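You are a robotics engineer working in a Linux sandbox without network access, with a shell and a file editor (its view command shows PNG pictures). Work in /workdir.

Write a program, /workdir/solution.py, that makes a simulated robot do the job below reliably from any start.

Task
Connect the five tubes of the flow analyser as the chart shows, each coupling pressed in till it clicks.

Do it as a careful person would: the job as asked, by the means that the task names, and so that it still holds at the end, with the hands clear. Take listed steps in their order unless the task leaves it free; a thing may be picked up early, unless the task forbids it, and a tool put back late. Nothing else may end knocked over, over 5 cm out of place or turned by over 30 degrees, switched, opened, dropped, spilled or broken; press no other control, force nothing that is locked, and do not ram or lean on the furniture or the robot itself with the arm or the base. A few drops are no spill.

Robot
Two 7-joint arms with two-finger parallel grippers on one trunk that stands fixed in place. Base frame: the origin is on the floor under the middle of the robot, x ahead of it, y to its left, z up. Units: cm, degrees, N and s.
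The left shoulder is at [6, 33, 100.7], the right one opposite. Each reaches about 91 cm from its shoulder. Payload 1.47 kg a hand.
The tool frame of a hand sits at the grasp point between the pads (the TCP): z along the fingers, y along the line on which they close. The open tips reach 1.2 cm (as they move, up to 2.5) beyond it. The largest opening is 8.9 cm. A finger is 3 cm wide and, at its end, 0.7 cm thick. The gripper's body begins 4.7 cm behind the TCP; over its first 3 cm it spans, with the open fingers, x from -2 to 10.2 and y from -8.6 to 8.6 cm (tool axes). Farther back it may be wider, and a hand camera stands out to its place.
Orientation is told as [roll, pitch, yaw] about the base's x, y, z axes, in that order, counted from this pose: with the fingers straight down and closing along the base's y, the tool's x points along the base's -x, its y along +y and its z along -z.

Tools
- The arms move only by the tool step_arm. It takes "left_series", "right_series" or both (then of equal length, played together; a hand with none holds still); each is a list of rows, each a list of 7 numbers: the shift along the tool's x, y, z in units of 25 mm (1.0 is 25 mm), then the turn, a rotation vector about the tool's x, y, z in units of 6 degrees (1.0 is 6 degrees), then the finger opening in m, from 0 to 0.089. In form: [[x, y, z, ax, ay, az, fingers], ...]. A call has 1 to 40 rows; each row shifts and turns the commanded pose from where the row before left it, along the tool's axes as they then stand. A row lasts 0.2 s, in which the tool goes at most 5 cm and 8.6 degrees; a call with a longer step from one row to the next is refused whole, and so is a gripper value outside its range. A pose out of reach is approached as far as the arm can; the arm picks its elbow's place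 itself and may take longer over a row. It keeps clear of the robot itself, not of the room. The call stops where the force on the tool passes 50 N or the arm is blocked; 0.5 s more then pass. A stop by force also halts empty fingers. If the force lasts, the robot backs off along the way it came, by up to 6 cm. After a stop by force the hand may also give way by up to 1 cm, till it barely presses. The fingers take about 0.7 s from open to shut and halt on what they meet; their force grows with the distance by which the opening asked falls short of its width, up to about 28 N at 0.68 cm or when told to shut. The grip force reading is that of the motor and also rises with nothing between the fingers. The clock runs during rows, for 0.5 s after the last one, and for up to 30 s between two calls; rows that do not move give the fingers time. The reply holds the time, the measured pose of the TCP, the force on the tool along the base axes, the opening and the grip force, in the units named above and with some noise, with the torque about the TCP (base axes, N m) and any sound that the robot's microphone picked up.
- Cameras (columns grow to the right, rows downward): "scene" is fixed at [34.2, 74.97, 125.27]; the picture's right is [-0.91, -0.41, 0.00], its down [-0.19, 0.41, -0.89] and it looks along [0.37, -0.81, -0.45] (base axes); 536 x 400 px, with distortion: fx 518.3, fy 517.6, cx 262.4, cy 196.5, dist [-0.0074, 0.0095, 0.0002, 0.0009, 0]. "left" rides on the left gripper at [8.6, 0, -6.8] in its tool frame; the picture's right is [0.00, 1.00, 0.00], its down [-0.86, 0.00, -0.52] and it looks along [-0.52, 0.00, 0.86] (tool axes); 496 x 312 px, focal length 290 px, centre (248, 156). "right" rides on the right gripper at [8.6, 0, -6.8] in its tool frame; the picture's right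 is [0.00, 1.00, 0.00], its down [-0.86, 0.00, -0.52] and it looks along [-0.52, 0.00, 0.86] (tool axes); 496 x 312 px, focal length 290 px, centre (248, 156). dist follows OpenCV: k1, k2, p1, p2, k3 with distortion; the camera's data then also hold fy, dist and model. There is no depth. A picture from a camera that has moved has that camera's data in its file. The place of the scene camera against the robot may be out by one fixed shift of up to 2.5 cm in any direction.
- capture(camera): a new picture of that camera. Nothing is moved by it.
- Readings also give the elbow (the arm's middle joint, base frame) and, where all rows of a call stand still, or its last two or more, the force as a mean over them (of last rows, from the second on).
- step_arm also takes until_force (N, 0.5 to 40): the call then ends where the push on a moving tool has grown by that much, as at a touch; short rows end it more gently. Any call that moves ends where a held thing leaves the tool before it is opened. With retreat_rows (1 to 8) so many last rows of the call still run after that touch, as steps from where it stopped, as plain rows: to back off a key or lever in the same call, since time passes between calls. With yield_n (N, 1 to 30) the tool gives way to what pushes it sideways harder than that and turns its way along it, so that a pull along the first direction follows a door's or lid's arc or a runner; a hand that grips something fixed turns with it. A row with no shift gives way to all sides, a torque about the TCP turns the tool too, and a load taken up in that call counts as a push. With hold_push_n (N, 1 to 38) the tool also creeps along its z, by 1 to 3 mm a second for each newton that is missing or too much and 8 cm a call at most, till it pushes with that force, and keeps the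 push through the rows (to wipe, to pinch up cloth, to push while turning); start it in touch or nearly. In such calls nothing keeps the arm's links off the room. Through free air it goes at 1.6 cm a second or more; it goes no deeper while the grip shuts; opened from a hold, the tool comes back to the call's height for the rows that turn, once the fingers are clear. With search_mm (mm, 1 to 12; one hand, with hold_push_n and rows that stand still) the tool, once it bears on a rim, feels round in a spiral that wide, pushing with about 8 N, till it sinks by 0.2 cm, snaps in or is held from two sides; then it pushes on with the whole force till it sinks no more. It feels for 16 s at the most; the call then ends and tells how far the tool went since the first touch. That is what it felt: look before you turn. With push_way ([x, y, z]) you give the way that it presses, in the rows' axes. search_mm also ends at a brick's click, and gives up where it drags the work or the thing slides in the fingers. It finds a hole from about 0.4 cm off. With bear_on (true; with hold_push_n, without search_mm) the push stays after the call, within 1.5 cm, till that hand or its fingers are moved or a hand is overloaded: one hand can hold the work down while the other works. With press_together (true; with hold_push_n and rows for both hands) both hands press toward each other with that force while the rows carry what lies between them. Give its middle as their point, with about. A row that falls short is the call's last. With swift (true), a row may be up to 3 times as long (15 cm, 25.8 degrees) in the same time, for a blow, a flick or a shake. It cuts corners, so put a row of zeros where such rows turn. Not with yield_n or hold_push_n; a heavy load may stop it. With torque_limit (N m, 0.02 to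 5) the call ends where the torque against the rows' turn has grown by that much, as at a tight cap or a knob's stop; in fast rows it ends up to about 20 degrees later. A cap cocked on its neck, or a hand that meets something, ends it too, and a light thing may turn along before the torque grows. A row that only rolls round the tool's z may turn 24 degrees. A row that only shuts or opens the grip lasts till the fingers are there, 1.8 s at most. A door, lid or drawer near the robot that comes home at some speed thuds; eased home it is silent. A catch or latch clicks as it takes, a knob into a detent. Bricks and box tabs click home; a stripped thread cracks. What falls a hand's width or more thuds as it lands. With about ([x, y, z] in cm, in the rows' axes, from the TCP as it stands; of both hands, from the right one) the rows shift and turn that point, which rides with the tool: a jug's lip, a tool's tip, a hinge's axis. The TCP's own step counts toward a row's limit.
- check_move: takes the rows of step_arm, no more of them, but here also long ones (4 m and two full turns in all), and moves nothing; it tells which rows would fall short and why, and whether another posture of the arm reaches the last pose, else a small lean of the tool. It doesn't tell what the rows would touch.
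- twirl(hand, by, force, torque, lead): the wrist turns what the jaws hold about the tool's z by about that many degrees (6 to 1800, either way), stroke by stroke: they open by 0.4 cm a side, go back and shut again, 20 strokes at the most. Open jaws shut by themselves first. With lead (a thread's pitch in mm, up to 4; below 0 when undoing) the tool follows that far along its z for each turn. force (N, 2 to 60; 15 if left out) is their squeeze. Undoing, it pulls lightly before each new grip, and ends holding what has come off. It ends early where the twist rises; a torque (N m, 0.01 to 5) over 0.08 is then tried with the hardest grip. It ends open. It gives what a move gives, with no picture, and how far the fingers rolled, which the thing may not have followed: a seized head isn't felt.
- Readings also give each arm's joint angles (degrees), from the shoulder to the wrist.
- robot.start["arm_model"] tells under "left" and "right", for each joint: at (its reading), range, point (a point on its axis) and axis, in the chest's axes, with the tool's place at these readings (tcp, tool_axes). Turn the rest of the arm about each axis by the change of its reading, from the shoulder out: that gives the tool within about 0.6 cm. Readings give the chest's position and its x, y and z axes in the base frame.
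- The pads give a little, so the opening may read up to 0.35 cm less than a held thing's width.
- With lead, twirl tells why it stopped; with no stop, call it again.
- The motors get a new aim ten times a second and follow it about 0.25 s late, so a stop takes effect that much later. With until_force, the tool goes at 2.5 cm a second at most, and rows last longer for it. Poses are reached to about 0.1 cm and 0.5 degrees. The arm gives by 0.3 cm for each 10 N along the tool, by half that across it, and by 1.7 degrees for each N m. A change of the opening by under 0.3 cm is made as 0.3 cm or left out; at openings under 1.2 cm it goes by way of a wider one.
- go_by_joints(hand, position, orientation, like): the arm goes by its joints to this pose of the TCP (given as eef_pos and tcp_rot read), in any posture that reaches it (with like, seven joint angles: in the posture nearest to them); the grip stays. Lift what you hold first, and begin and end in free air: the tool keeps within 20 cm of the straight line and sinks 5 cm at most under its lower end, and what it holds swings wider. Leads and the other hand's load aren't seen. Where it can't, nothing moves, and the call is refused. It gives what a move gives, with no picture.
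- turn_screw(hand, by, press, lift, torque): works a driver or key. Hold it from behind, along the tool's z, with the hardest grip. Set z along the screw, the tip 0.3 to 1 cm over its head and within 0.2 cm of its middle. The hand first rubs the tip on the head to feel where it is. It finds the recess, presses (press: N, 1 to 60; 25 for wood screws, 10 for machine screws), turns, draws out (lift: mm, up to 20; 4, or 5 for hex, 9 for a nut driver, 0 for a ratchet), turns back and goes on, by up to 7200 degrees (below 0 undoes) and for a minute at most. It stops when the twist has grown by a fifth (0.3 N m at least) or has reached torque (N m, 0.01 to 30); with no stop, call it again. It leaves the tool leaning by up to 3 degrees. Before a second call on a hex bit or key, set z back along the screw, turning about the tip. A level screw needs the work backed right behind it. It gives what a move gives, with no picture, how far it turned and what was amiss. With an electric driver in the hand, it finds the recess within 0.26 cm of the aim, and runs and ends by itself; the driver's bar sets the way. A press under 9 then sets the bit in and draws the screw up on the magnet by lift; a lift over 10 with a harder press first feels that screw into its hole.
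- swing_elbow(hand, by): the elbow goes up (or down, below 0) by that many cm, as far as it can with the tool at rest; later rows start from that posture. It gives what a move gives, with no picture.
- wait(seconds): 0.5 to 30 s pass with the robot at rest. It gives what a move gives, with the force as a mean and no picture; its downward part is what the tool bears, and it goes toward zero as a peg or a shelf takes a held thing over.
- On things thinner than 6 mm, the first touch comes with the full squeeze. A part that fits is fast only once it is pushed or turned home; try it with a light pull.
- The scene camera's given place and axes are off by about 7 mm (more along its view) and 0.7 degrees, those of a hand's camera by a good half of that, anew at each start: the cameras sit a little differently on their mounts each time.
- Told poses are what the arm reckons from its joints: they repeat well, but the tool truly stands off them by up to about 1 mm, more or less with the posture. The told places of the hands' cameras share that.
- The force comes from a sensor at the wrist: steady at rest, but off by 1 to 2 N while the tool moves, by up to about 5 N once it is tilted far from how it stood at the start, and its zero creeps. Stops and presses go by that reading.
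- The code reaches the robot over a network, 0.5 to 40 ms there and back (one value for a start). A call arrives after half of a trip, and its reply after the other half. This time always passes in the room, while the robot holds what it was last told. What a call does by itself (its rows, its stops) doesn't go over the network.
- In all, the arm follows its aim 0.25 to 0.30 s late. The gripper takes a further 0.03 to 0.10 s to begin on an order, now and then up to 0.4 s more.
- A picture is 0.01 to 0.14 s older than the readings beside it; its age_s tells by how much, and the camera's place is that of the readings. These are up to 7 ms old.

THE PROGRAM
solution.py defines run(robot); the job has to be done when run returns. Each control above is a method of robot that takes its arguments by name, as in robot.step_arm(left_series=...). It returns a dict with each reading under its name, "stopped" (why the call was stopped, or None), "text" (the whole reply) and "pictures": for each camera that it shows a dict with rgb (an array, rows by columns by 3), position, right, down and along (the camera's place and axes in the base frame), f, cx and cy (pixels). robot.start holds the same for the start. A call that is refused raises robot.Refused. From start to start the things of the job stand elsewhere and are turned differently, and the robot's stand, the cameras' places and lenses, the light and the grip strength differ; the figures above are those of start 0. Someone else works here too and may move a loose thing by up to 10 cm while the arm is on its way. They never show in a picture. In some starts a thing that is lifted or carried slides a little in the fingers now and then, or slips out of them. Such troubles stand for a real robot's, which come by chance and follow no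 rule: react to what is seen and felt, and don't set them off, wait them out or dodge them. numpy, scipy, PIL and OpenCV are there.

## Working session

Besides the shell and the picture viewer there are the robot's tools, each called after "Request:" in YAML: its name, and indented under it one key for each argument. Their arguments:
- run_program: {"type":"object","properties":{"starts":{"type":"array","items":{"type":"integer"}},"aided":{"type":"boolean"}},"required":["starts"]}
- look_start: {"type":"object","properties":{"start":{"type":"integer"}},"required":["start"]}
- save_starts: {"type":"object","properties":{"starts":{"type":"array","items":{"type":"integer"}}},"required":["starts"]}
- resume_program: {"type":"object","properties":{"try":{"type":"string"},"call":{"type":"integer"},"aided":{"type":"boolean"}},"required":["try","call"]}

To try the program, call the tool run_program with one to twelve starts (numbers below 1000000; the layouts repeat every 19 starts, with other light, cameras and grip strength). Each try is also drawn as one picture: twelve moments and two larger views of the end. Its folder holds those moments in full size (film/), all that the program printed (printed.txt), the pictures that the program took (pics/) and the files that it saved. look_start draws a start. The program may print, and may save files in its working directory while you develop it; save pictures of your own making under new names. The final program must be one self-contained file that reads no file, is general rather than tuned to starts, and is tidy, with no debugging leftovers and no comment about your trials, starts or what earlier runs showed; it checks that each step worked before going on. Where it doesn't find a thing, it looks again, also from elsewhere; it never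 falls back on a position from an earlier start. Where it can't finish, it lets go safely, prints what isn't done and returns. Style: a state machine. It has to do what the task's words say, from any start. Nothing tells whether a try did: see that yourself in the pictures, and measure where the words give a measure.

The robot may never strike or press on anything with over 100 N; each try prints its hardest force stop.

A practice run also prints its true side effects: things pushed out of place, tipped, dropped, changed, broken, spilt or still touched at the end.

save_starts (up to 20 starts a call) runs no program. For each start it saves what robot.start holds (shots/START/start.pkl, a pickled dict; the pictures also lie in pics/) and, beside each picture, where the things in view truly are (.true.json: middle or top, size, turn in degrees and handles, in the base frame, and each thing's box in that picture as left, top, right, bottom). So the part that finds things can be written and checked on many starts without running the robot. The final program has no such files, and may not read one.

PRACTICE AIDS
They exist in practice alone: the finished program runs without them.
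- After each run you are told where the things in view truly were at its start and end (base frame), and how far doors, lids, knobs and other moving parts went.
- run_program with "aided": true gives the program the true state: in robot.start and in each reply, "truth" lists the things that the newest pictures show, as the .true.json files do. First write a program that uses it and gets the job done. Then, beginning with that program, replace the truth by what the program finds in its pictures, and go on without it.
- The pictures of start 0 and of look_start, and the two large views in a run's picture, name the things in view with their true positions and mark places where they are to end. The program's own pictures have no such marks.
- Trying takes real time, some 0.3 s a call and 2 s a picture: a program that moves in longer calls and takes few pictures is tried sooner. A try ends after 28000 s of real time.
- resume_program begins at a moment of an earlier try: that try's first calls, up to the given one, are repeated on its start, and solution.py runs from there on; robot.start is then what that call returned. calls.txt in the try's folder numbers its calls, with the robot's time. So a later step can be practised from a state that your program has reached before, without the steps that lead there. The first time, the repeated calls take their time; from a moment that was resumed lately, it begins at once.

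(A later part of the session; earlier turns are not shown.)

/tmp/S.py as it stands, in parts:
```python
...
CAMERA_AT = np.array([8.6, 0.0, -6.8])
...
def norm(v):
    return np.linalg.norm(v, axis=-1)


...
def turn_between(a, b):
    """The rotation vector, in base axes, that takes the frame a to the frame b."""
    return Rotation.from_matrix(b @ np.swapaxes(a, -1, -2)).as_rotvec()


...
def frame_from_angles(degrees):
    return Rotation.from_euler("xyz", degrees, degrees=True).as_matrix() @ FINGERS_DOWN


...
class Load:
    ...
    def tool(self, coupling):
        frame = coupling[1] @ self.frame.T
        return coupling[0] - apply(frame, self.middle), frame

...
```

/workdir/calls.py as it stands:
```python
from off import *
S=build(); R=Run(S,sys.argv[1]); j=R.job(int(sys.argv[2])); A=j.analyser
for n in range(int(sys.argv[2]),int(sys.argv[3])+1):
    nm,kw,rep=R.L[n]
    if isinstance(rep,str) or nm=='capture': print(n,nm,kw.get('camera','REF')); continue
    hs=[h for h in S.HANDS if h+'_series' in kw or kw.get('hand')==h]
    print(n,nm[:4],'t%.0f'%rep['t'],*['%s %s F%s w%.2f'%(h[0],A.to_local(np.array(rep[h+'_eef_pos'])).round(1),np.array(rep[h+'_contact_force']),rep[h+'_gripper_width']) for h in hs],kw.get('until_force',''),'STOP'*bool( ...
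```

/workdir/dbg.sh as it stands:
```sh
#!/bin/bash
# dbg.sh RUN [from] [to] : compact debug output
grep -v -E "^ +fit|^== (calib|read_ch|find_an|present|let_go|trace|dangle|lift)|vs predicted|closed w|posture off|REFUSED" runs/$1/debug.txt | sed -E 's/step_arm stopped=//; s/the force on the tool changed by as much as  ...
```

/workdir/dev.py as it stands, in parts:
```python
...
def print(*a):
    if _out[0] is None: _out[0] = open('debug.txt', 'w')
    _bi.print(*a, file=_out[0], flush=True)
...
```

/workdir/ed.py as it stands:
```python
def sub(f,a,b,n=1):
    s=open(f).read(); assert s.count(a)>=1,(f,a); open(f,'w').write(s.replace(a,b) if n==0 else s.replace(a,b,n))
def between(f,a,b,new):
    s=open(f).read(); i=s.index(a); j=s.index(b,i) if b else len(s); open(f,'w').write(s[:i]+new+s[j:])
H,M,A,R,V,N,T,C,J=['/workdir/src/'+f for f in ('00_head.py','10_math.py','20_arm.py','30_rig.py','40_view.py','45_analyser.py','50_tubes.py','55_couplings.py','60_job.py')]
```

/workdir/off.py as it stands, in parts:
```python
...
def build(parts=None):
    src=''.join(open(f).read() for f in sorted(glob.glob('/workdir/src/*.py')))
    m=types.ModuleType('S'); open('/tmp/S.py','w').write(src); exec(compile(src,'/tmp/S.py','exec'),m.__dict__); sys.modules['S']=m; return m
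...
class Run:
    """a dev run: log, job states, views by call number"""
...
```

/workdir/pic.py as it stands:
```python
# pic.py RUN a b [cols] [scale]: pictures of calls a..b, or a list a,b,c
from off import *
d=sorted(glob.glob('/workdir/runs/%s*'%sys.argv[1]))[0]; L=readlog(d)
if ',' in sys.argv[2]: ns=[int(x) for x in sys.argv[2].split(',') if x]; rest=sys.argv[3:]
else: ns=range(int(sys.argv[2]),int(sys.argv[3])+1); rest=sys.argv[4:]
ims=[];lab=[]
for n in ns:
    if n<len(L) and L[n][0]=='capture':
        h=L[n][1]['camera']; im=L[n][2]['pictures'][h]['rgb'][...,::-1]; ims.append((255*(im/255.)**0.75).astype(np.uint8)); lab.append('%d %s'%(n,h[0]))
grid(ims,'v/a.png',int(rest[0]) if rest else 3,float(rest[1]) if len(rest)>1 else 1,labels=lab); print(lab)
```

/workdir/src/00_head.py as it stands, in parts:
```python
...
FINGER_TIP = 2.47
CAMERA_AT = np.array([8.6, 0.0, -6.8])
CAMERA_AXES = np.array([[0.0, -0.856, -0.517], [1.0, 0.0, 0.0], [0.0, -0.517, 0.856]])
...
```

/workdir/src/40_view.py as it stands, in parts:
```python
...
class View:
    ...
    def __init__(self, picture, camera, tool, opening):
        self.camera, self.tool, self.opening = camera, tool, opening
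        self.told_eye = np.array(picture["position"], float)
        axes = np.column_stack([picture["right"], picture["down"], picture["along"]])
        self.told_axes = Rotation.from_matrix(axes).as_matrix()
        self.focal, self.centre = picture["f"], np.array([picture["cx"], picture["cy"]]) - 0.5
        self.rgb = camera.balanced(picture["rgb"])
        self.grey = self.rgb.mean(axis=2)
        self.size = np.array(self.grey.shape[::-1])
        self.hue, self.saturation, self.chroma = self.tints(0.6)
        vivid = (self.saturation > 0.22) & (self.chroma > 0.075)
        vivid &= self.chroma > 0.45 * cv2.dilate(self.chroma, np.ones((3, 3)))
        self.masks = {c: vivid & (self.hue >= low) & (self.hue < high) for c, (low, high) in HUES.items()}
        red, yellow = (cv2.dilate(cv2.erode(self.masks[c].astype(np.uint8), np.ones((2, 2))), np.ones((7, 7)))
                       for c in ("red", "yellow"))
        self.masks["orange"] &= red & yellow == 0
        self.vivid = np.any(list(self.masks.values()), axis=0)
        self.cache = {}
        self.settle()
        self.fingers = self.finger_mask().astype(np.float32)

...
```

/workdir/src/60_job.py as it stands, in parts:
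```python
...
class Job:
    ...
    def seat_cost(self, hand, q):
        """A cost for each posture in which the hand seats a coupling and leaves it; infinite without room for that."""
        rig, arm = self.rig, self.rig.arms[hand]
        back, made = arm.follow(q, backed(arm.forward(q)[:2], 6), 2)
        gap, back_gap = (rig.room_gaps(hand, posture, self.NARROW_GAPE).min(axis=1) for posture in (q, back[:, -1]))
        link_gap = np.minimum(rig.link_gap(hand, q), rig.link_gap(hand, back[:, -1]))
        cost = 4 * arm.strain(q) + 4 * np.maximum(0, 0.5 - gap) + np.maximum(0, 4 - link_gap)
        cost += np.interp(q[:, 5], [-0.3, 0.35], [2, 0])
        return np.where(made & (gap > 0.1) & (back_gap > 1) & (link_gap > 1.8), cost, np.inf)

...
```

```bash
cd /workdir && python3 - <<'E'
from off import *
S=build()
R=Run(S,'025_start80')
for n in (252,262,264,265,266,267,269,271):
    rep=R.L[n-R.off][2]; print(n,rep['left_joint angles'],rep['left_tcp_rot'],[l for l in rep['text'].split('\n') if 'reach' in l or 'short' in l][:1])
# mismatch between tool pose and camera place over all captures
for name in ['025_start80','025_start91','025_start93','024_start65','024_start74']:
    R=Run(S,name); st=R.L[0][2]; ref={}; out=[]
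    for h in S.HANDS:
        p=st['pictures'][h]; f=S.frame_from_angles(st[h+'_tcp_rot']); ref[h]=(np.array(p['position'])-st[h+'_eef_pos'])@f
    for n,(nm,kw,rep) in enumerate(R.L):
        if isinstance(rep,str) or nm=='start': continue
        if nm=='capture':
            h=kw['camera']; p=rep['pictures'][h]; f=S.frame_from_angles(st[h+'_tcp_rot']); d=S.norm((np.array(p['position'])-st[h+'_eef_pos'])@f-ref[h])
            if d>0.2: out.append('%d:%.2f'%(n,d))
        elif 'left_eef_pos' in rep: st=rep
    print(name,ref['left'],ref['right'],out)
E
```

```text
252 [26.3, 22.1, 0.8, 103.0, 7.5, 40.1, -0.4] [6.6, 14.5, 158.5] []
262 [22.6, 51.7, 23.8, 66.5, -34.2, 48.8, -141.0] [-0.2, -20.5, -15.1] []
264 [24.8, 61.4, 25.2, 50.1, -29.7, 62.5, -147.9] [0.1, -11.6, -15.2] []
265 [24.8, 62.3, 24.9, 50.6, -30.0, 61.0, -147.5] [0.2, -11.7, -15.2] []
266 [31.5, 74.9, 23.1, 25.6, -27.9, 74.2, -152.4] [1.4, -8.8, -15.0] ['left hand out of reach, approached as far as the arm can: row 6 (row 6: the arm is stretched; short by 0.0 cm and 0.0 degrees)']
267 [33.2, 76.6, 19.5, 20.8, -24.3, 76.5, -154.0] [1.6, -8.7, -15.1] ['left hand out of reach, approached as far as the arm can: row 5 (row 5: the arm is stretched; short by 0.4 cm and 0.0 degrees)']
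269 [32.9, 70.2, 10.5, 28.6, -11.7, 78.0, -156.6] [0.1, -4.1, -14.9] []
271 [33.8, 72.8, 10.7, 23.6, -12.1, 80.4, -156.5] [0.2, -4.1, -14.8] ['left hand out of reach, approached as far as the arm can: row 3 (row 3: the arm is stretched; short by 0.3 cm and 0.0 degrees)']
025_start80 [ 8.71  0.2  -6.74] [ 8.65  0.13 -6.72] ['3:0.42', '6:0.26', '8:0.28', '10:0.44', '12:0.44', '14:0.44', '17:0.27', '19:0.42', '21:0.44', '23:0.41', '25:0.40', '27:0.39', '29:0.42', '31:0.25', '33:0.26', '35:0.25', '37:0.27', '39:0.27', '41:0.23', '46:0.26', '55:0.36', '57:0.34', '63:0.27', '66:0.35', '73:0.32', '78:0.43', '80:0.40', '81:0.25', '87:0.39', '89:0.42', '98:0.24', '100:0.24', '101:0.33', '107:0.21', '120:0.29', '129:0.37', '138:0.43', '140:0.41', '142:0.45', '144:0.44', '147:0.29', '149:0.27', '151:0.26', '153:0.26', '158:0.23', '167:0.41', '169:0.42', '170:0.21', '173:0.27', '178:0.39', '181:0.34', '184:0.36', '187:0.25', '189:0.21', '195:0.41', '197:0.40', '201:0.33', '214:0.21', '216:0.22', '228:0.25', '229:0.42', '232:0.30', '234:0.27', '238:0.28', '240:0.29', '241:0.40', '295:0.41', '297:0.42', '299:0.40', '301:0.41', '303:0.40', '305:0.41', '308:0.28', '310:0.27', '312:0.25', '314:0.24', '316:0.26', '318:0.24', '321:0.26', '324:0.21', '328:0.29', '333:0.26', '341:0.40', '343:0.41', '344:0.23', '348:0.31', '351:0.34', '354:0.44', '358:0.38', '360:0.41', '363:0.40', '373:0.43', '383:0.30', '388:0.25', '400:0.39', '402:0.42', '404:0.40', '406:0.37', '409:0.25', '411:0.26', '413:0.24', '415:0.27', '420:0.33', '431:0.22', '432:0.33', '449:0.33', '451:0.37', '452:0.26', '455:0.40', '458:0.39', '460:0.41', '461:0.20', '468:0.40', '470:0.35', '474:0.40', '483:0.25', '492:0.41', '494:0.42', '496:0.41', '498:0.43', '501:0.29', '503:0.25', '505:0.25', '507:0.23', '512:0.40', '520:0.40',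 '522:0.44', '524:0.42', '526:0.42', '528:0.40', '530:0.41', '532:0.28', '534:0.25', '536:0.25', '538:0.24', '540:0.25', '542:0.27', '554:0.30', '556:0.30', '558:0.29', '560:0.30', '572:0.41', '576:0.43', '579:0.43', '581:0.41', '583:0.42', '585:0.29', '587:0.28', '589:0.22', '591:0.27', '593:0.23', '595:0.26', '600:0.44', '626:0.43', '628:0.42', '631:0.43', '633:0.40', '635:0.40', '637:0.45', '639:0.28', '641:0.26', '643:0.23', '645:0.25', '647:0.28', '649:0.22', '654:0.28', '663:0.22', '665:0.22', '667:0.22', '679:0.43', '681:0.41', '684:0.40', '687:0.43', '689:0.44', '691:0.41', '693:0.25', '695:0.25', '697:0.24', '699:0.26', '701:0.26', '703:0.22', '708:0.39', '716:0.21', '723:0.26', '725:0.30', '726:0.35', '729:0.26', '746:0.33', '748:0.34', '749:0.24', '751:0.36', '754:0.29', '756:0.35', '759:0.32', '761:0.31', '763:0.31', '767:0.29', '769:0.26', '773:0.37']
025_start91 [ 8.53  0.08 -6.77] [ 8.57  0.01 -6.73] ['3:0.28', '11:0.26', '13:0.22', '15:0.21', '20:0.25', '22:0.29', '24:0.25', '26:0.28', '28:0.25', '30:0.23', '56:0.22', '58:0.21', '62:0.25', '66:0.31', '69:0.24', '74:0.25', '85:0.23', '91:0.28', '111:0.22', '131:0.30', '133:0.29', '135:0.32', '137:0.27', '139:0.25', '141:0.28', '182:0.22', '190:0.23', '223:0.25', '229:0.24', '234:0.24', '236:0.24', '240:0.27', '258:0.28', '260:0.30', '262:0.34', '264:0.23', '295:0.24', '309:0.28', '328:0.21', '333:0.22', '336:0.24', '342:0.22', '371:0.28', '373:0.28', '375:0.27', '377:0.28', '392:0.25', '428:0.22', '441:0.21', '456:0.23', '458:0.21', '461:0.21', '464:0.24', '466:0.21', '469:0.20', '480:0.20', '533:0.27', '535:0.28', '537:0.28', '539:0.28', '541:0.24', '543:0.27', '577:0.26', '579:0.22', '584:0.22', '595:0.25', '615:0.25', '617:0.32', '619:0.34', '621:0.24', '636:0.21', '661:0.28', '663:0.27', '666:0.27', '668:0.28',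 '670:0.28', '672:0.26', '690:0.29', '715:0.22', '717:0.27', '720:0.25', '722:0.28', '724:0.25', '726:0.25', '745:0.21', '772:0.23', '774:0.26', '776:0.27', '778:0.28', '780:0.26', '782:0.25', '800:0.25']
025_start93 [ 8.6  -0.18 -6.76] [ 8.67 -0.14 -6.72] ['3:0.33', '7:0.24', '9:0.26', '11:0.34', '13:0.36', '15:0.36', '18:0.22', '20:0.40', '22:0.34', '24:0.34', '26:0.36', '28:0.35', '30:0.37', '32:0.21', '34:0.25', '36:0.23', '39:0.24', '41:0.24', '43:0.26', '48:0.33', '57:0.27', '61:0.24', '62:0.30', '66:0.25', '69:0.23', '73:0.30', '76:0.25', '91:0.21', '94:0.24', '97:0.29', '99:0.24', '108:0.26', '113:0.24', '115:0.26', '124:0.20', '130:0.33', '136:0.34', '145:0.24', '147:0.25', '151:0.24', '156:0.28', '164:0.23', '172:0.25', '180:0.25', '201:0.35', '203:0.30', '205:0.33', '207:0.32', '209:0.34', '211:0.34', '214:0.22', '216:0.28', '218:0.28', '221:0.23', '223:0.24', '226:0.26', '240:0.34', '243:0.28', '246:0.21', '248:0.25', '254:0.25', '262:0.27', '267:0.23', '268:0.29', '271:0.34', '276:0.34', '279:0.37', '280:0.26', '286:0.32', '288:0.34', '289:0.28', '311:0.24', '314:0.26', '315:0.35', '317:0.27', '320:0.26', '322:0.29', '328:0.24', '330:0.28', '334:0.26', '347:0.21', '357:0.34', '359:0.31', '361:0.32', '363:0.34', '367:0.25', '369:0.25', '371:0.28', '374:0.25', '379:0.33', '388:0.25', '390:0.29', '398:0.22', '401:0.25', '402:0.28', '407:0.26', '413:0.24', '415:0.25', '424:0.31', '427:0.20', '428:0.25', '434:0.22', '438:0.35', '441:0.33', '444:0.34', '454:0.35', '456:0.34', '458:0.32', '460:0.33', '462:0.36', '464:0.32', '467:0.26', '469:0.23', '471:0.27', '473:0.24', '475:0.28', '477:0.23', '482:0.23', '491:0.32', '494:0.35', '500:0.22', '503:0.21', '508:0.35', '511:0.33', '514:0.36', '517:0.21', '521:0.34', '538:0.24', '541:0.21', '542:0.26', '545:0.30', '549:0.25',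 '552:0.23', '558:0.28', '560:0.28', '561:0.24', '583:0.37', '592:0.37', '594:0.34', '596:0.34', '598:0.34', '602:0.24', '604:0.24', '606:0.23', '609:0.22', '616:0.24', '625:0.29', '628:0.33', '629:0.26', '637:0.23', '645:0.24', '649:0.33', '652:0.34', '653:0.22', '655:0.33', '658:0.34', '661:0.33', '662:0.21', '665:0.21', '669:0.25', '671:0.23', '683:0.20', '685:0.24', '686:0.32', '688:0.21', '691:0.25', '693:0.26', '694:0.28', '697:0.24', '727:0.35', '729:0.33', '731:0.35', '733:0.35', '737:0.26', '739:0.27', '741:0.25', '744:0.27', '749:0.25', '756:0.27', '758:0.24', '763:0.22', '768:0.21', '769:0.25', '771:0.24', '775:0.22', '777:0.22', '789:0.22', '790:0.25', '792:0.27', '799:0.20', '803:0.34', '810:0.22', '811:0.25', '814:0.21', '816:0.22', '817:0.20', '819:0.23', '823:0.28', '825:0.29', '826:0.26', '828:0.26', '831:0.23', '834:0.31', '835:0.20', '839:0.35', '849:0.34', '852:0.35', '854:0.36', '856:0.33', '858:0.33', '860:0.34', '863:0.26', '865:0.31', '867:0.25', '870:0.26', '872:0.21', '874:0.25', '879:0.28']
024_start65 [ 8.55  0.1  -6.76] [ 8.58  0.07 -6.73] ['3:0.23', '11:0.26', '13:0.23', '15:0.25', '20:0.26', '22:0.25', '24:0.27', '26:0.22', '28:0.29', '30:0.26', '58:0.27', '69:0.23', '73:0.26', '78:0.24', '81:0.24', '84:0.26', '89:0.26', '91:0.24', '104:0.22', '128:0.22', '130:0.22', '145:0.28', '156:0.27', '158:0.27', '160:0.28', '162:0.24', '170:0.20', '187:0.26', '190:0.23', '195:0.24', '199:0.20', '219:0.29', '249:0.27', '251:0.26', '253:0.29', '255:0.24', '296:0.20', '306:0.21', '308:0.26', '312:0.22', '340:0.25', '342:0.29', '344:0.27', '346:0.26', '401:0.31', '407:0.30', '417:0.26', '434:0.24', '436:0.26', '439:0.22', '442:0.24', '444:0.23', '451:0.22', '455:0.21', '457:0.23', '479:0.21', '481:0.28', '483:0.26', '485:0.28', '526:0.26', '568:0.25', '576:0.25',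 '577:0.21', '580:0.22', '583:0.24', '586:0.26', '616:0.26', '619:0.28', '621:0.26', '623:0.26', '652:0.26', '654:0.28', '656:0.26', '658:0.28', '660:0.29', '662:0.27', '665:0.21', '674:0.21', '703:0.27', '705:0.29', '707:0.26', '709:0.26', '711:0.29', '713:0.27', '762:0.24', '764:0.27', '766:0.29', '768:0.29', '770:0.26', '772:0.27', '777:0.21', '786:0.20', '804:0.28', '806:0.28', '808:0.29', '810:0.23', '812:0.26', '814:0.25', '851:0.25', '853:0.31', '855:0.31', '857:0.27', '859:0.31', '861:0.30', '894:0.31', '896:0.27', '898:0.27', '900:0.27', '902:0.28', '904:0.26', '907:0.21', '911:0.20']
024_start74 [ 8.46 -0.1  -6.74] [ 8.6  -0.09 -6.7 ] ['3:0.37', '7:0.23', '11:0.43', '13:0.40', '15:0.34', '20:0.40', '22:0.40', '24:0.40', '26:0.34', '28:0.38', '30:0.40', '32:0.22', '34:0.24', '36:0.21', '41:0.21', '43:0.22', '48:0.42', '64:0.26', '65:0.32', '75:0.24', '76:0.31', '95:0.24', '98:0.24', '101:0.23', '104:0.20', '106:0.21', '107:0.23', '112:0.30', '114:0.27', '118:0.31', '127:0.22', '137:0.39', '139:0.40', '141:0.41', '143:0.38', '146:0.22', '148:0.23', '150:0.24', '153:0.23', '158:0.40', '168:0.25', '170:0.31', '171:0.33', '174:0.24', '181:0.27', '187:0.27', '188:0.37', '191:0.25', '193:0.24', '197:0.26', '200:0.28', '201:0.41', '204:0.26', '206:0.25', '207:0.41', '210:0.29', '216:0.27', '218:0.29', '219:0.38', '225:0.22', '227:0.25', '228:0.27', '238:0.23', '239:0.30', '246:0.25', '253:0.29', '255:0.24', '265:0.21', '268:0.26', '271:0.33', '274:0.32', '278:0.29', '282:0.34', '284:0.31', '291:0.28', '293:0.32', '297:0.24', '306:0.24', '315:0.39', '317:0.41', '319:0.40', '321:0.38', '326:0.21', '328:0.23', '331:0.24', '345:0.32', '348:0.31', '351:0.35', '360:0.37', '362:0.33', '366:0.32', '368:0.34', '371:0.31', '374:0.34', '376:0.32', '382:0.37', '384:0.36', '398:0.37',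 '402:0.26', '427:0.21', '439:0.42', '441:0.42', '443:0.42', '445:0.37', '449:0.21', '451:0.22', '453:0.24', '461:0.30', '471:0.20', '477:0.29', '478:0.31', '482:0.25', '487:0.27', '489:0.29', '490:0.29', '494:0.25', '496:0.22', '506:0.22', '509:0.23', '514:0.30', '520:0.21', '530:0.21', '552:0.41', '555:0.39', '557:0.38', '559:0.35', '564:0.22', '566:0.24', '571:0.40', '573:0.39', '575:0.39', '577:0.37', '579:0.40', '581:0.43', '583:0.22', '585:0.23', '587:0.22', '590:0.22', '592:0.24', '594:0.22', '596:0.39', '598:0.41', '600:0.37', '602:0.36', '604:0.34', '606:0.42', '608:0.22', '610:0.22', '612:0.22', '615:0.24', '617:0.22', '619:0.22', '621:0.40', '623:0.37', '625:0.39', '627:0.37', '629:0.39', '631:0.39', '633:0.20', '635:0.23', '637:0.24', '640:0.22', '642:0.25', '644:0.23', '646:0.40', '648:0.42', '650:0.40', '652:0.39', '654:0.40', '656:0.38', '658:0.20', '660:0.25', '662:0.23', '669:0.24', '671:0.38', '673:0.35', '675:0.41', '677:0.38', '679:0.35', '681:0.41', '685:0.24', '687:0.21', '690:0.22', '692:0.20', '694:0.23', '696:0.40', '698:0.40', '700:0.40', '702:0.34', '704:0.36', '706:0.32', '708:0.21', '710:0.21', '712:0.25', '715:0.25', '719:0.22', '721:0.35', '723:0.44', '725:0.40', '727:0.37', '729:0.40', '731:0.40', '735:0.26', '737:0.24', '740:0.20', '744:0.21', '746:0.38', '748:0.40', '750:0.40', '752:0.37', '754:0.41', '756:0.39', '758:0.22', '760:0.24', '762:0.24', '765:0.23', '767:0.21', '769:0.23', '771:0.40', '773:0.39', '775:0.39', '777:0.41', '779:0.39', '781:0.36', '785:0.21', '787:0.20', '790:0.21', '792:0.21', '794:0.22', '796:0.39', '798:0.40', '800:0.39', '802:0.38', '804:0.37', '806:0.37', '808:0.22', '810:0.22', '812:0.25', '815:0.22', '817:0.20', '819:0.24', '821:0.40', '823:0.39', '825:0.37', '827:0.40', '829:0.39', '831:0.40', '833:0.23',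 '835:0.22', '842:0.21', '846:0.39', '848:0.40', '850:0.38', '852:0.36', '854:0.37', '856:0.39', '858:0.21', '860:0.25', '862:0.23', '869:0.25', '871:0.38', '873:0.37', '875:0.37', '877:0.39', '879:0.38', '881:0.37', '885:0.22', '887:0.22', '890:0.24', '896:0.40', '898:0.41', '900:0.38', '902:0.38', '904:0.39', '906:0.36', '908:0.21', '910:0.22', '912:0.24', '919:0.21', '921:0.39', '923:0.42', '925:0.40', '927:0.38', '929:0.40', '931:0.38', '933:0.22', '935:0.23', '946:0.39', '948:0.42', '950:0.38', '952:0.37', '954:0.35', '956:0.40', '958:0.21', '960:0.22', '962:0.25', '965:0.25', '967:0.23', '969:0.23']
```

```bash
cd /workdir && cat > t_camoff.py <<'E'
from off import *
S=build()
for name in ['025_start80','025_start91','025_start93','024_start65','024_start72','024_start74']:
    R=Run(S,name); st=R.L[0][2]; D={h:[] for h in S.HANDS}
    for n,(nm,kw,rep) in enumerate(R.L):
        if isinstance(rep,str) or nm=='start': continue
        if nm=='capture':
            h=kw['camera']; p=rep['pictures'][h]; f=S.frame_from_angles(st[h+'_tcp_rot']); D[h].append((f,np.array(p['position'])-st[h+'_eef_pos'],f.T@np.column_stack([p['right'],p['down'],p['along']])))
        elif 'left_eef_pos' in rep: st=rep
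    for h in S.HANDS:
        A=np.vstack([np.hstack([f,np.eye(3)]) for f,_,_ in D[h]]); b=np.concatenate([d for _,d,_ in D[h]]); x=np.linalg.lstsq(A,b,rcond=None)[0]; r=(A@x-b).reshape(-1,3)
        M=S.Rotation.from_matrix(np.array([m for *_,m in D[h]])); dev=np.degrees(S.norm((M*M.mean().inv()).as_rotvec()))
        print(name,h[0],'c',x[:3],'d',x[3:],'res rms %.3f max %.2f'%(r.std(),S.norm(r).max()),'rot dev med %.2f max %.2f'%(np.median(dev),dev.max()),'axes-nom %.2f'%np.degrees(S.norm(S.turn_between(M.mean().as_matrix(),S.Rotation.from_matrix(S.CAMERA_AXES).as_matrix()))))
E
python3 t_camoff.py
```

```text
025_start80 l c [ 8.66 -0.   -6.77] d [-0.05  0.2  -0.03] res rms 0.017 max 0.06 rot dev med 0.09 max 0.19 axes-nom 0.07
025_start80 r c [ 8.65  0.   -6.78] d [ 0.03  0.14 -0.07] res rms 0.016 max 0.05 rot dev med 0.08 max 0.23 axes-nom 0.07
025_start91 l c [ 8.66  0.   -6.78] d [ 0.12  0.07 -0.03] res rms 0.022 max 0.13 rot dev med 0.08 max 0.27 axes-nom 0.12
025_start91 r c [ 8.66  0.01 -6.78] d [ 0.09  0.02 -0.05] res rms 0.022 max 0.12 rot dev med 0.09 max 0.23 axes-nom 0.12
025_start93 l c [ 8.66 -0.   -6.78] d [ 0.04 -0.16 -0.03] res rms 0.017 max 0.08 rot dev med 0.05 max 0.18 axes-nom 0.03
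025_start93 r c [ 8.66 -0.   -6.78] d [-0.02 -0.11 -0.06] res rms 0.018 max 0.08 rot dev med 0.05 max 0.15 axes-nom 0.03
024_start65 l c [ 8.65  0.   -6.78] d [ 0.08  0.11 -0.02] res rms 0.017 max 0.05 rot dev med 0.06 max 0.12 axes-nom 0.03
024_start65 r c [ 8.65  0.   -6.78] d [ 0.08  0.05 -0.05] res rms 0.017 max 0.07 rot dev med 0.06 max 0.13 axes-nom 0.04
024_start72 l c [ 8.66  0.   -6.78] d [ 0.13  0.06 -0.03] res rms 0.021 max 0.11 rot dev med 0.06 max 0.16 axes-nom 0.06
024_start72 r c [ 8.66 -0.   -6.77] d [ 0.09 -0.   -0.05] res rms 0.020 max 0.08 rot dev med 0.07 max 0.16 axes-nom 0.05
024_start74 l c [ 8.65  0.   -6.77] d [ 0.17 -0.1  -0.03] res rms 0.016 max 0.05 rot dev med 0.07 max 0.23 axes-nom 0.10
024_start74 r c [ 8.66 -0.   -6.78] d [ 0.08 -0.11 -0.08] res rms 0.015 max 0.06 rot dev med 0.08 max 0.21 axes-nom 0.10
```

```bash
cd /workdir && cat > /tmp/e4.py <<'E'
from ed import *
sub(V,"""        self.told_eye = np.array(picture["position"], float)
""","""        self.told_eye = tool[0] + tool[1] @ CAMERA_AT
""")
sub(H,"CAMERA_AT = np.array([8.6, 0.0, -6.8])","CAMERA_AT = np.array([8.65, 0.0, -6.78])")
sub(J,"        cost += np.interp(q[:, 5], [-0.3, 0.35], [2, 0])\n","        cost += np.interp(q[:, 5], [-0.3, 0.35], [2, 0]) + np.interp(q[:, 3], [0.75, 1.2], [7, 0])\n")
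E
python3 - < /tmp/e4.py; python3 calls.py 025_start93 414 424 | cut -c1-150; python3 pic.py 025_start93 415 444 4 0.62
```

```text
414 step t893 r [-3.5 -6.3 26. ] F[ 1.  -0.1  0.6] w4.21   
415 capture right
416 step t896 r [-2.  -1.4 26.3] F[1.  0.  0.3] w4.21 5  
417 step t897 r [-2.  -1.4 26.4] F[ 1.  -0.1  0.5] w1.49   
418 step t898 l [-2.1 -1.2 33.7] F[-1.4  0.8  0.1] w2.51   
419 step t903 l [-6.6  1.2 41.1] F[-1.1  1.   0. ] w2.51 4  
420 go_b t906 l [-20.1  28.2  33.2] F[-1.3  0.6 -0.2] w2.51   
421 step t911 r [-6.7  0.6 42.4] F[ 0.4  0.5 -0.2] w1.49   
422 step t912 l [-20.1  28.2  33.2] F[-1.3  1.1 -0.4] w0.00   
423 go_b t915 l [-15.7   1.1  24.6] F[-2.   1.4 -1.1] w0.00   
424 capture left
['415 r', '424 l', '427 l', '428 r', '434 l', '438 l', '441 l', '444 l']
```

View /workdir/v/a.png

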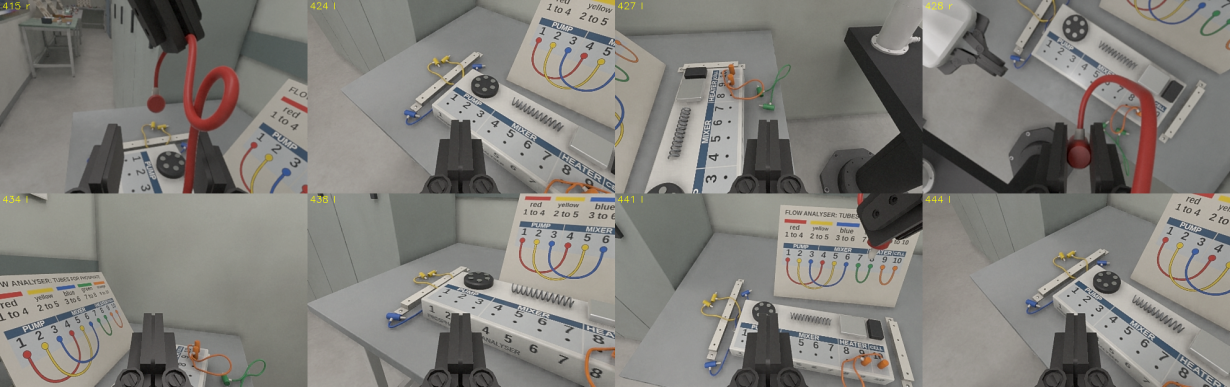

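```bash
cd /workdir && ./dbg.sh 025_start91 4 10 | cut -c1-150; python3 pic.py 025_start91 92 121 4 0.62; cp v/a.png v/b.png; ./dbg.sh 025_start80 | tail -12 | sed -E 's/ \| escort [0-9.inf]*//g' | cut -c1-150; python3 pic.py 025_start80 735 790 4 0.62; python3 -c "
import cv2,numpy as np
a,b=cv2.imread('v/b.png'),cv2.imread('v/a.png'); w=max(a.shape[1],b.shape[1]); cv2.imwrite('v/a.png',np.vstack([np.pad(x,((0,0),(0,w-x.shape[1]),(0,0))) for x in (a,b)]))"
```

```text
sway [54] t82
inspect [60] t94 | at [-1.0 -8.8 29.7] p-0.3 s-0.1 L5.4 v4 | P10.5 r68
inspect [72] t117 | at [0.4 1.7 37.9] p0.0 s0.1 L5.4 v4 | P9.4 r15
inspect [83] t134 | at [2.1 -2.8 36.5] p-0.0 s0.1 L5.4 v4
take [91] t146 | port 9 left s 43+ 
hand_over [100] t160
inspect [105] t175 |SETBACK no orange coupling is seen hanging from the left hand
['96 l', '98 l', '108 r', '110 r', '111 l', '113 r', '116 r', '119 r', '121 r']
sway [714] t1449
inspect [721] t1462 | at [-0.9 7.9 27.4] p-0.8 s-0.5 L7.5 v4 | P14.7 r8
take [729] t1471 | port 4 right s 32- 
hand_over [738] t1491
inspect [742] t1505 | at [2.8 15.0 26.1] p0.2 s-0.9 L31.4 v4 | P11.2 r136
inspect [752] t1525 | [758] t1534 go_by_joints stopped= heard=thud  | at [-7.2 -6.7 13.8] p0.2 s-0.9 L31.4 v5
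take [763] t1540 | port 1 left s 37+ 
carry [771] t1555 | approach 2.2
plug [772] t1569 | slid 0.1 | [776] snap | port 1 left s 37+ way -45
leave [776] t1577
carry [780] t1590 | approach 3.5
plug [782] t1602 | slid 1.4 | CLEAR | [789] the held thing left the tool; the commanded pose is now the went: [-0.2, 0.0, -1.0] |SETBACK the red coupl
['736 r', '746 l', '748 l', '749 r', '751 l', '754 l', '756 l', '757 r', '759 l', '761 l', '763 l', '767 l', '769 l', '773 l', '783 r']
```

View /workdir/v/a.png

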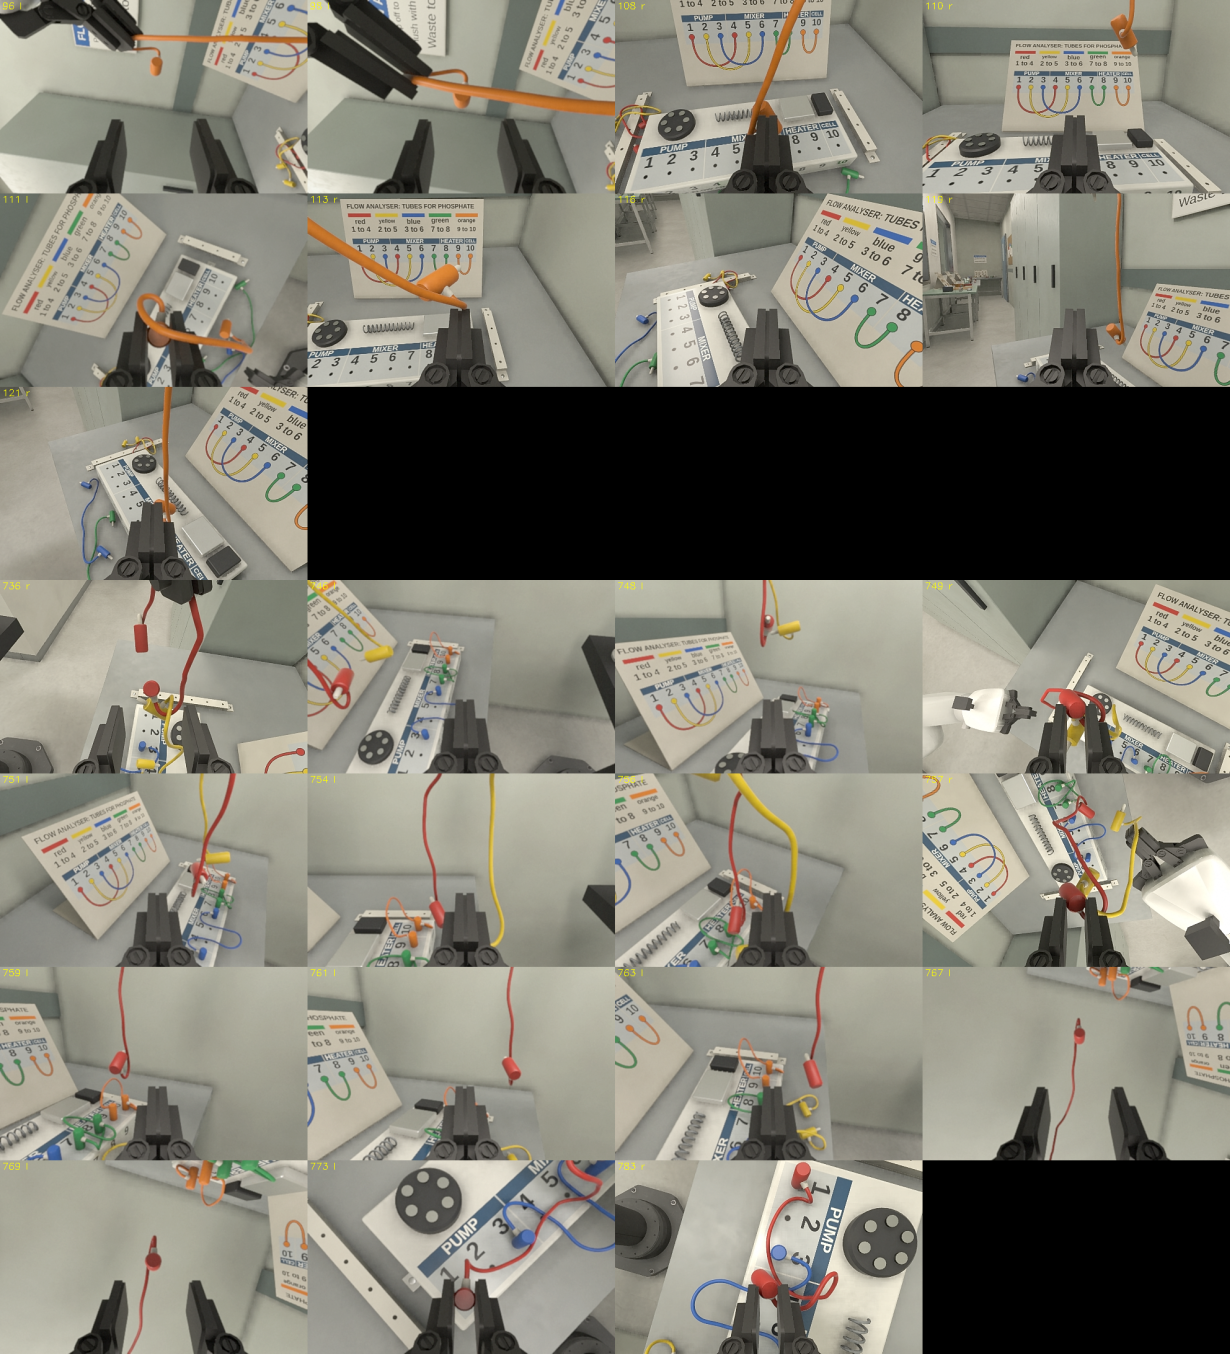

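```bash
cd /workdir && ls && wc -l src/*
```

```text
base.py
calls.py
dbg.sh
dev.py
ed.py
fake.py
fake_all.txt
hs.py
lg.py
lint.py
mk.py
mkcases.py
off.py
old
pic.py
pics
runs
shots
show.py
solution.py
src
start0
t_a.py
t_any.py
t_cal.py
t_cam.py
t_camoff.py
t_carry.py
t_carry2.py
t_col.py
t_cov.py
t_cross.py
t_drift.py
t_ease.py
t_elbow.py
t_f.py
t_find.py
t_fit.py
t_g.py
t_gap.py
t_gj.py
t_hand.py
t_hand2.py
t_hang.py
t_hit.py
t_loop.py
t_meas.py
t_meas2.py
t_mov.py
t_null.py
t_o.py
t_off.py
t_opt.py
t_or2.py
t_ori.py
t_pinch.py
t_press.py
t_reach.py
t_seat.py
t_slip.py
t_take.py
t_tr.py
t_why.py
t_wind.py
t_x.py
t_zoom.py
tools.py
v
x_press.py
x_survey.py
    62 src/00_head.py
   100 src/10_math.py
   187 src/20_arm.py
   257 src/30_rig.py
   126 src/40_view.py
   172 src/45_analyser.py
   236 src/50_tubes.py
   293 src/55_couplings.py
   799 src/60_job.py
  2232 total
```

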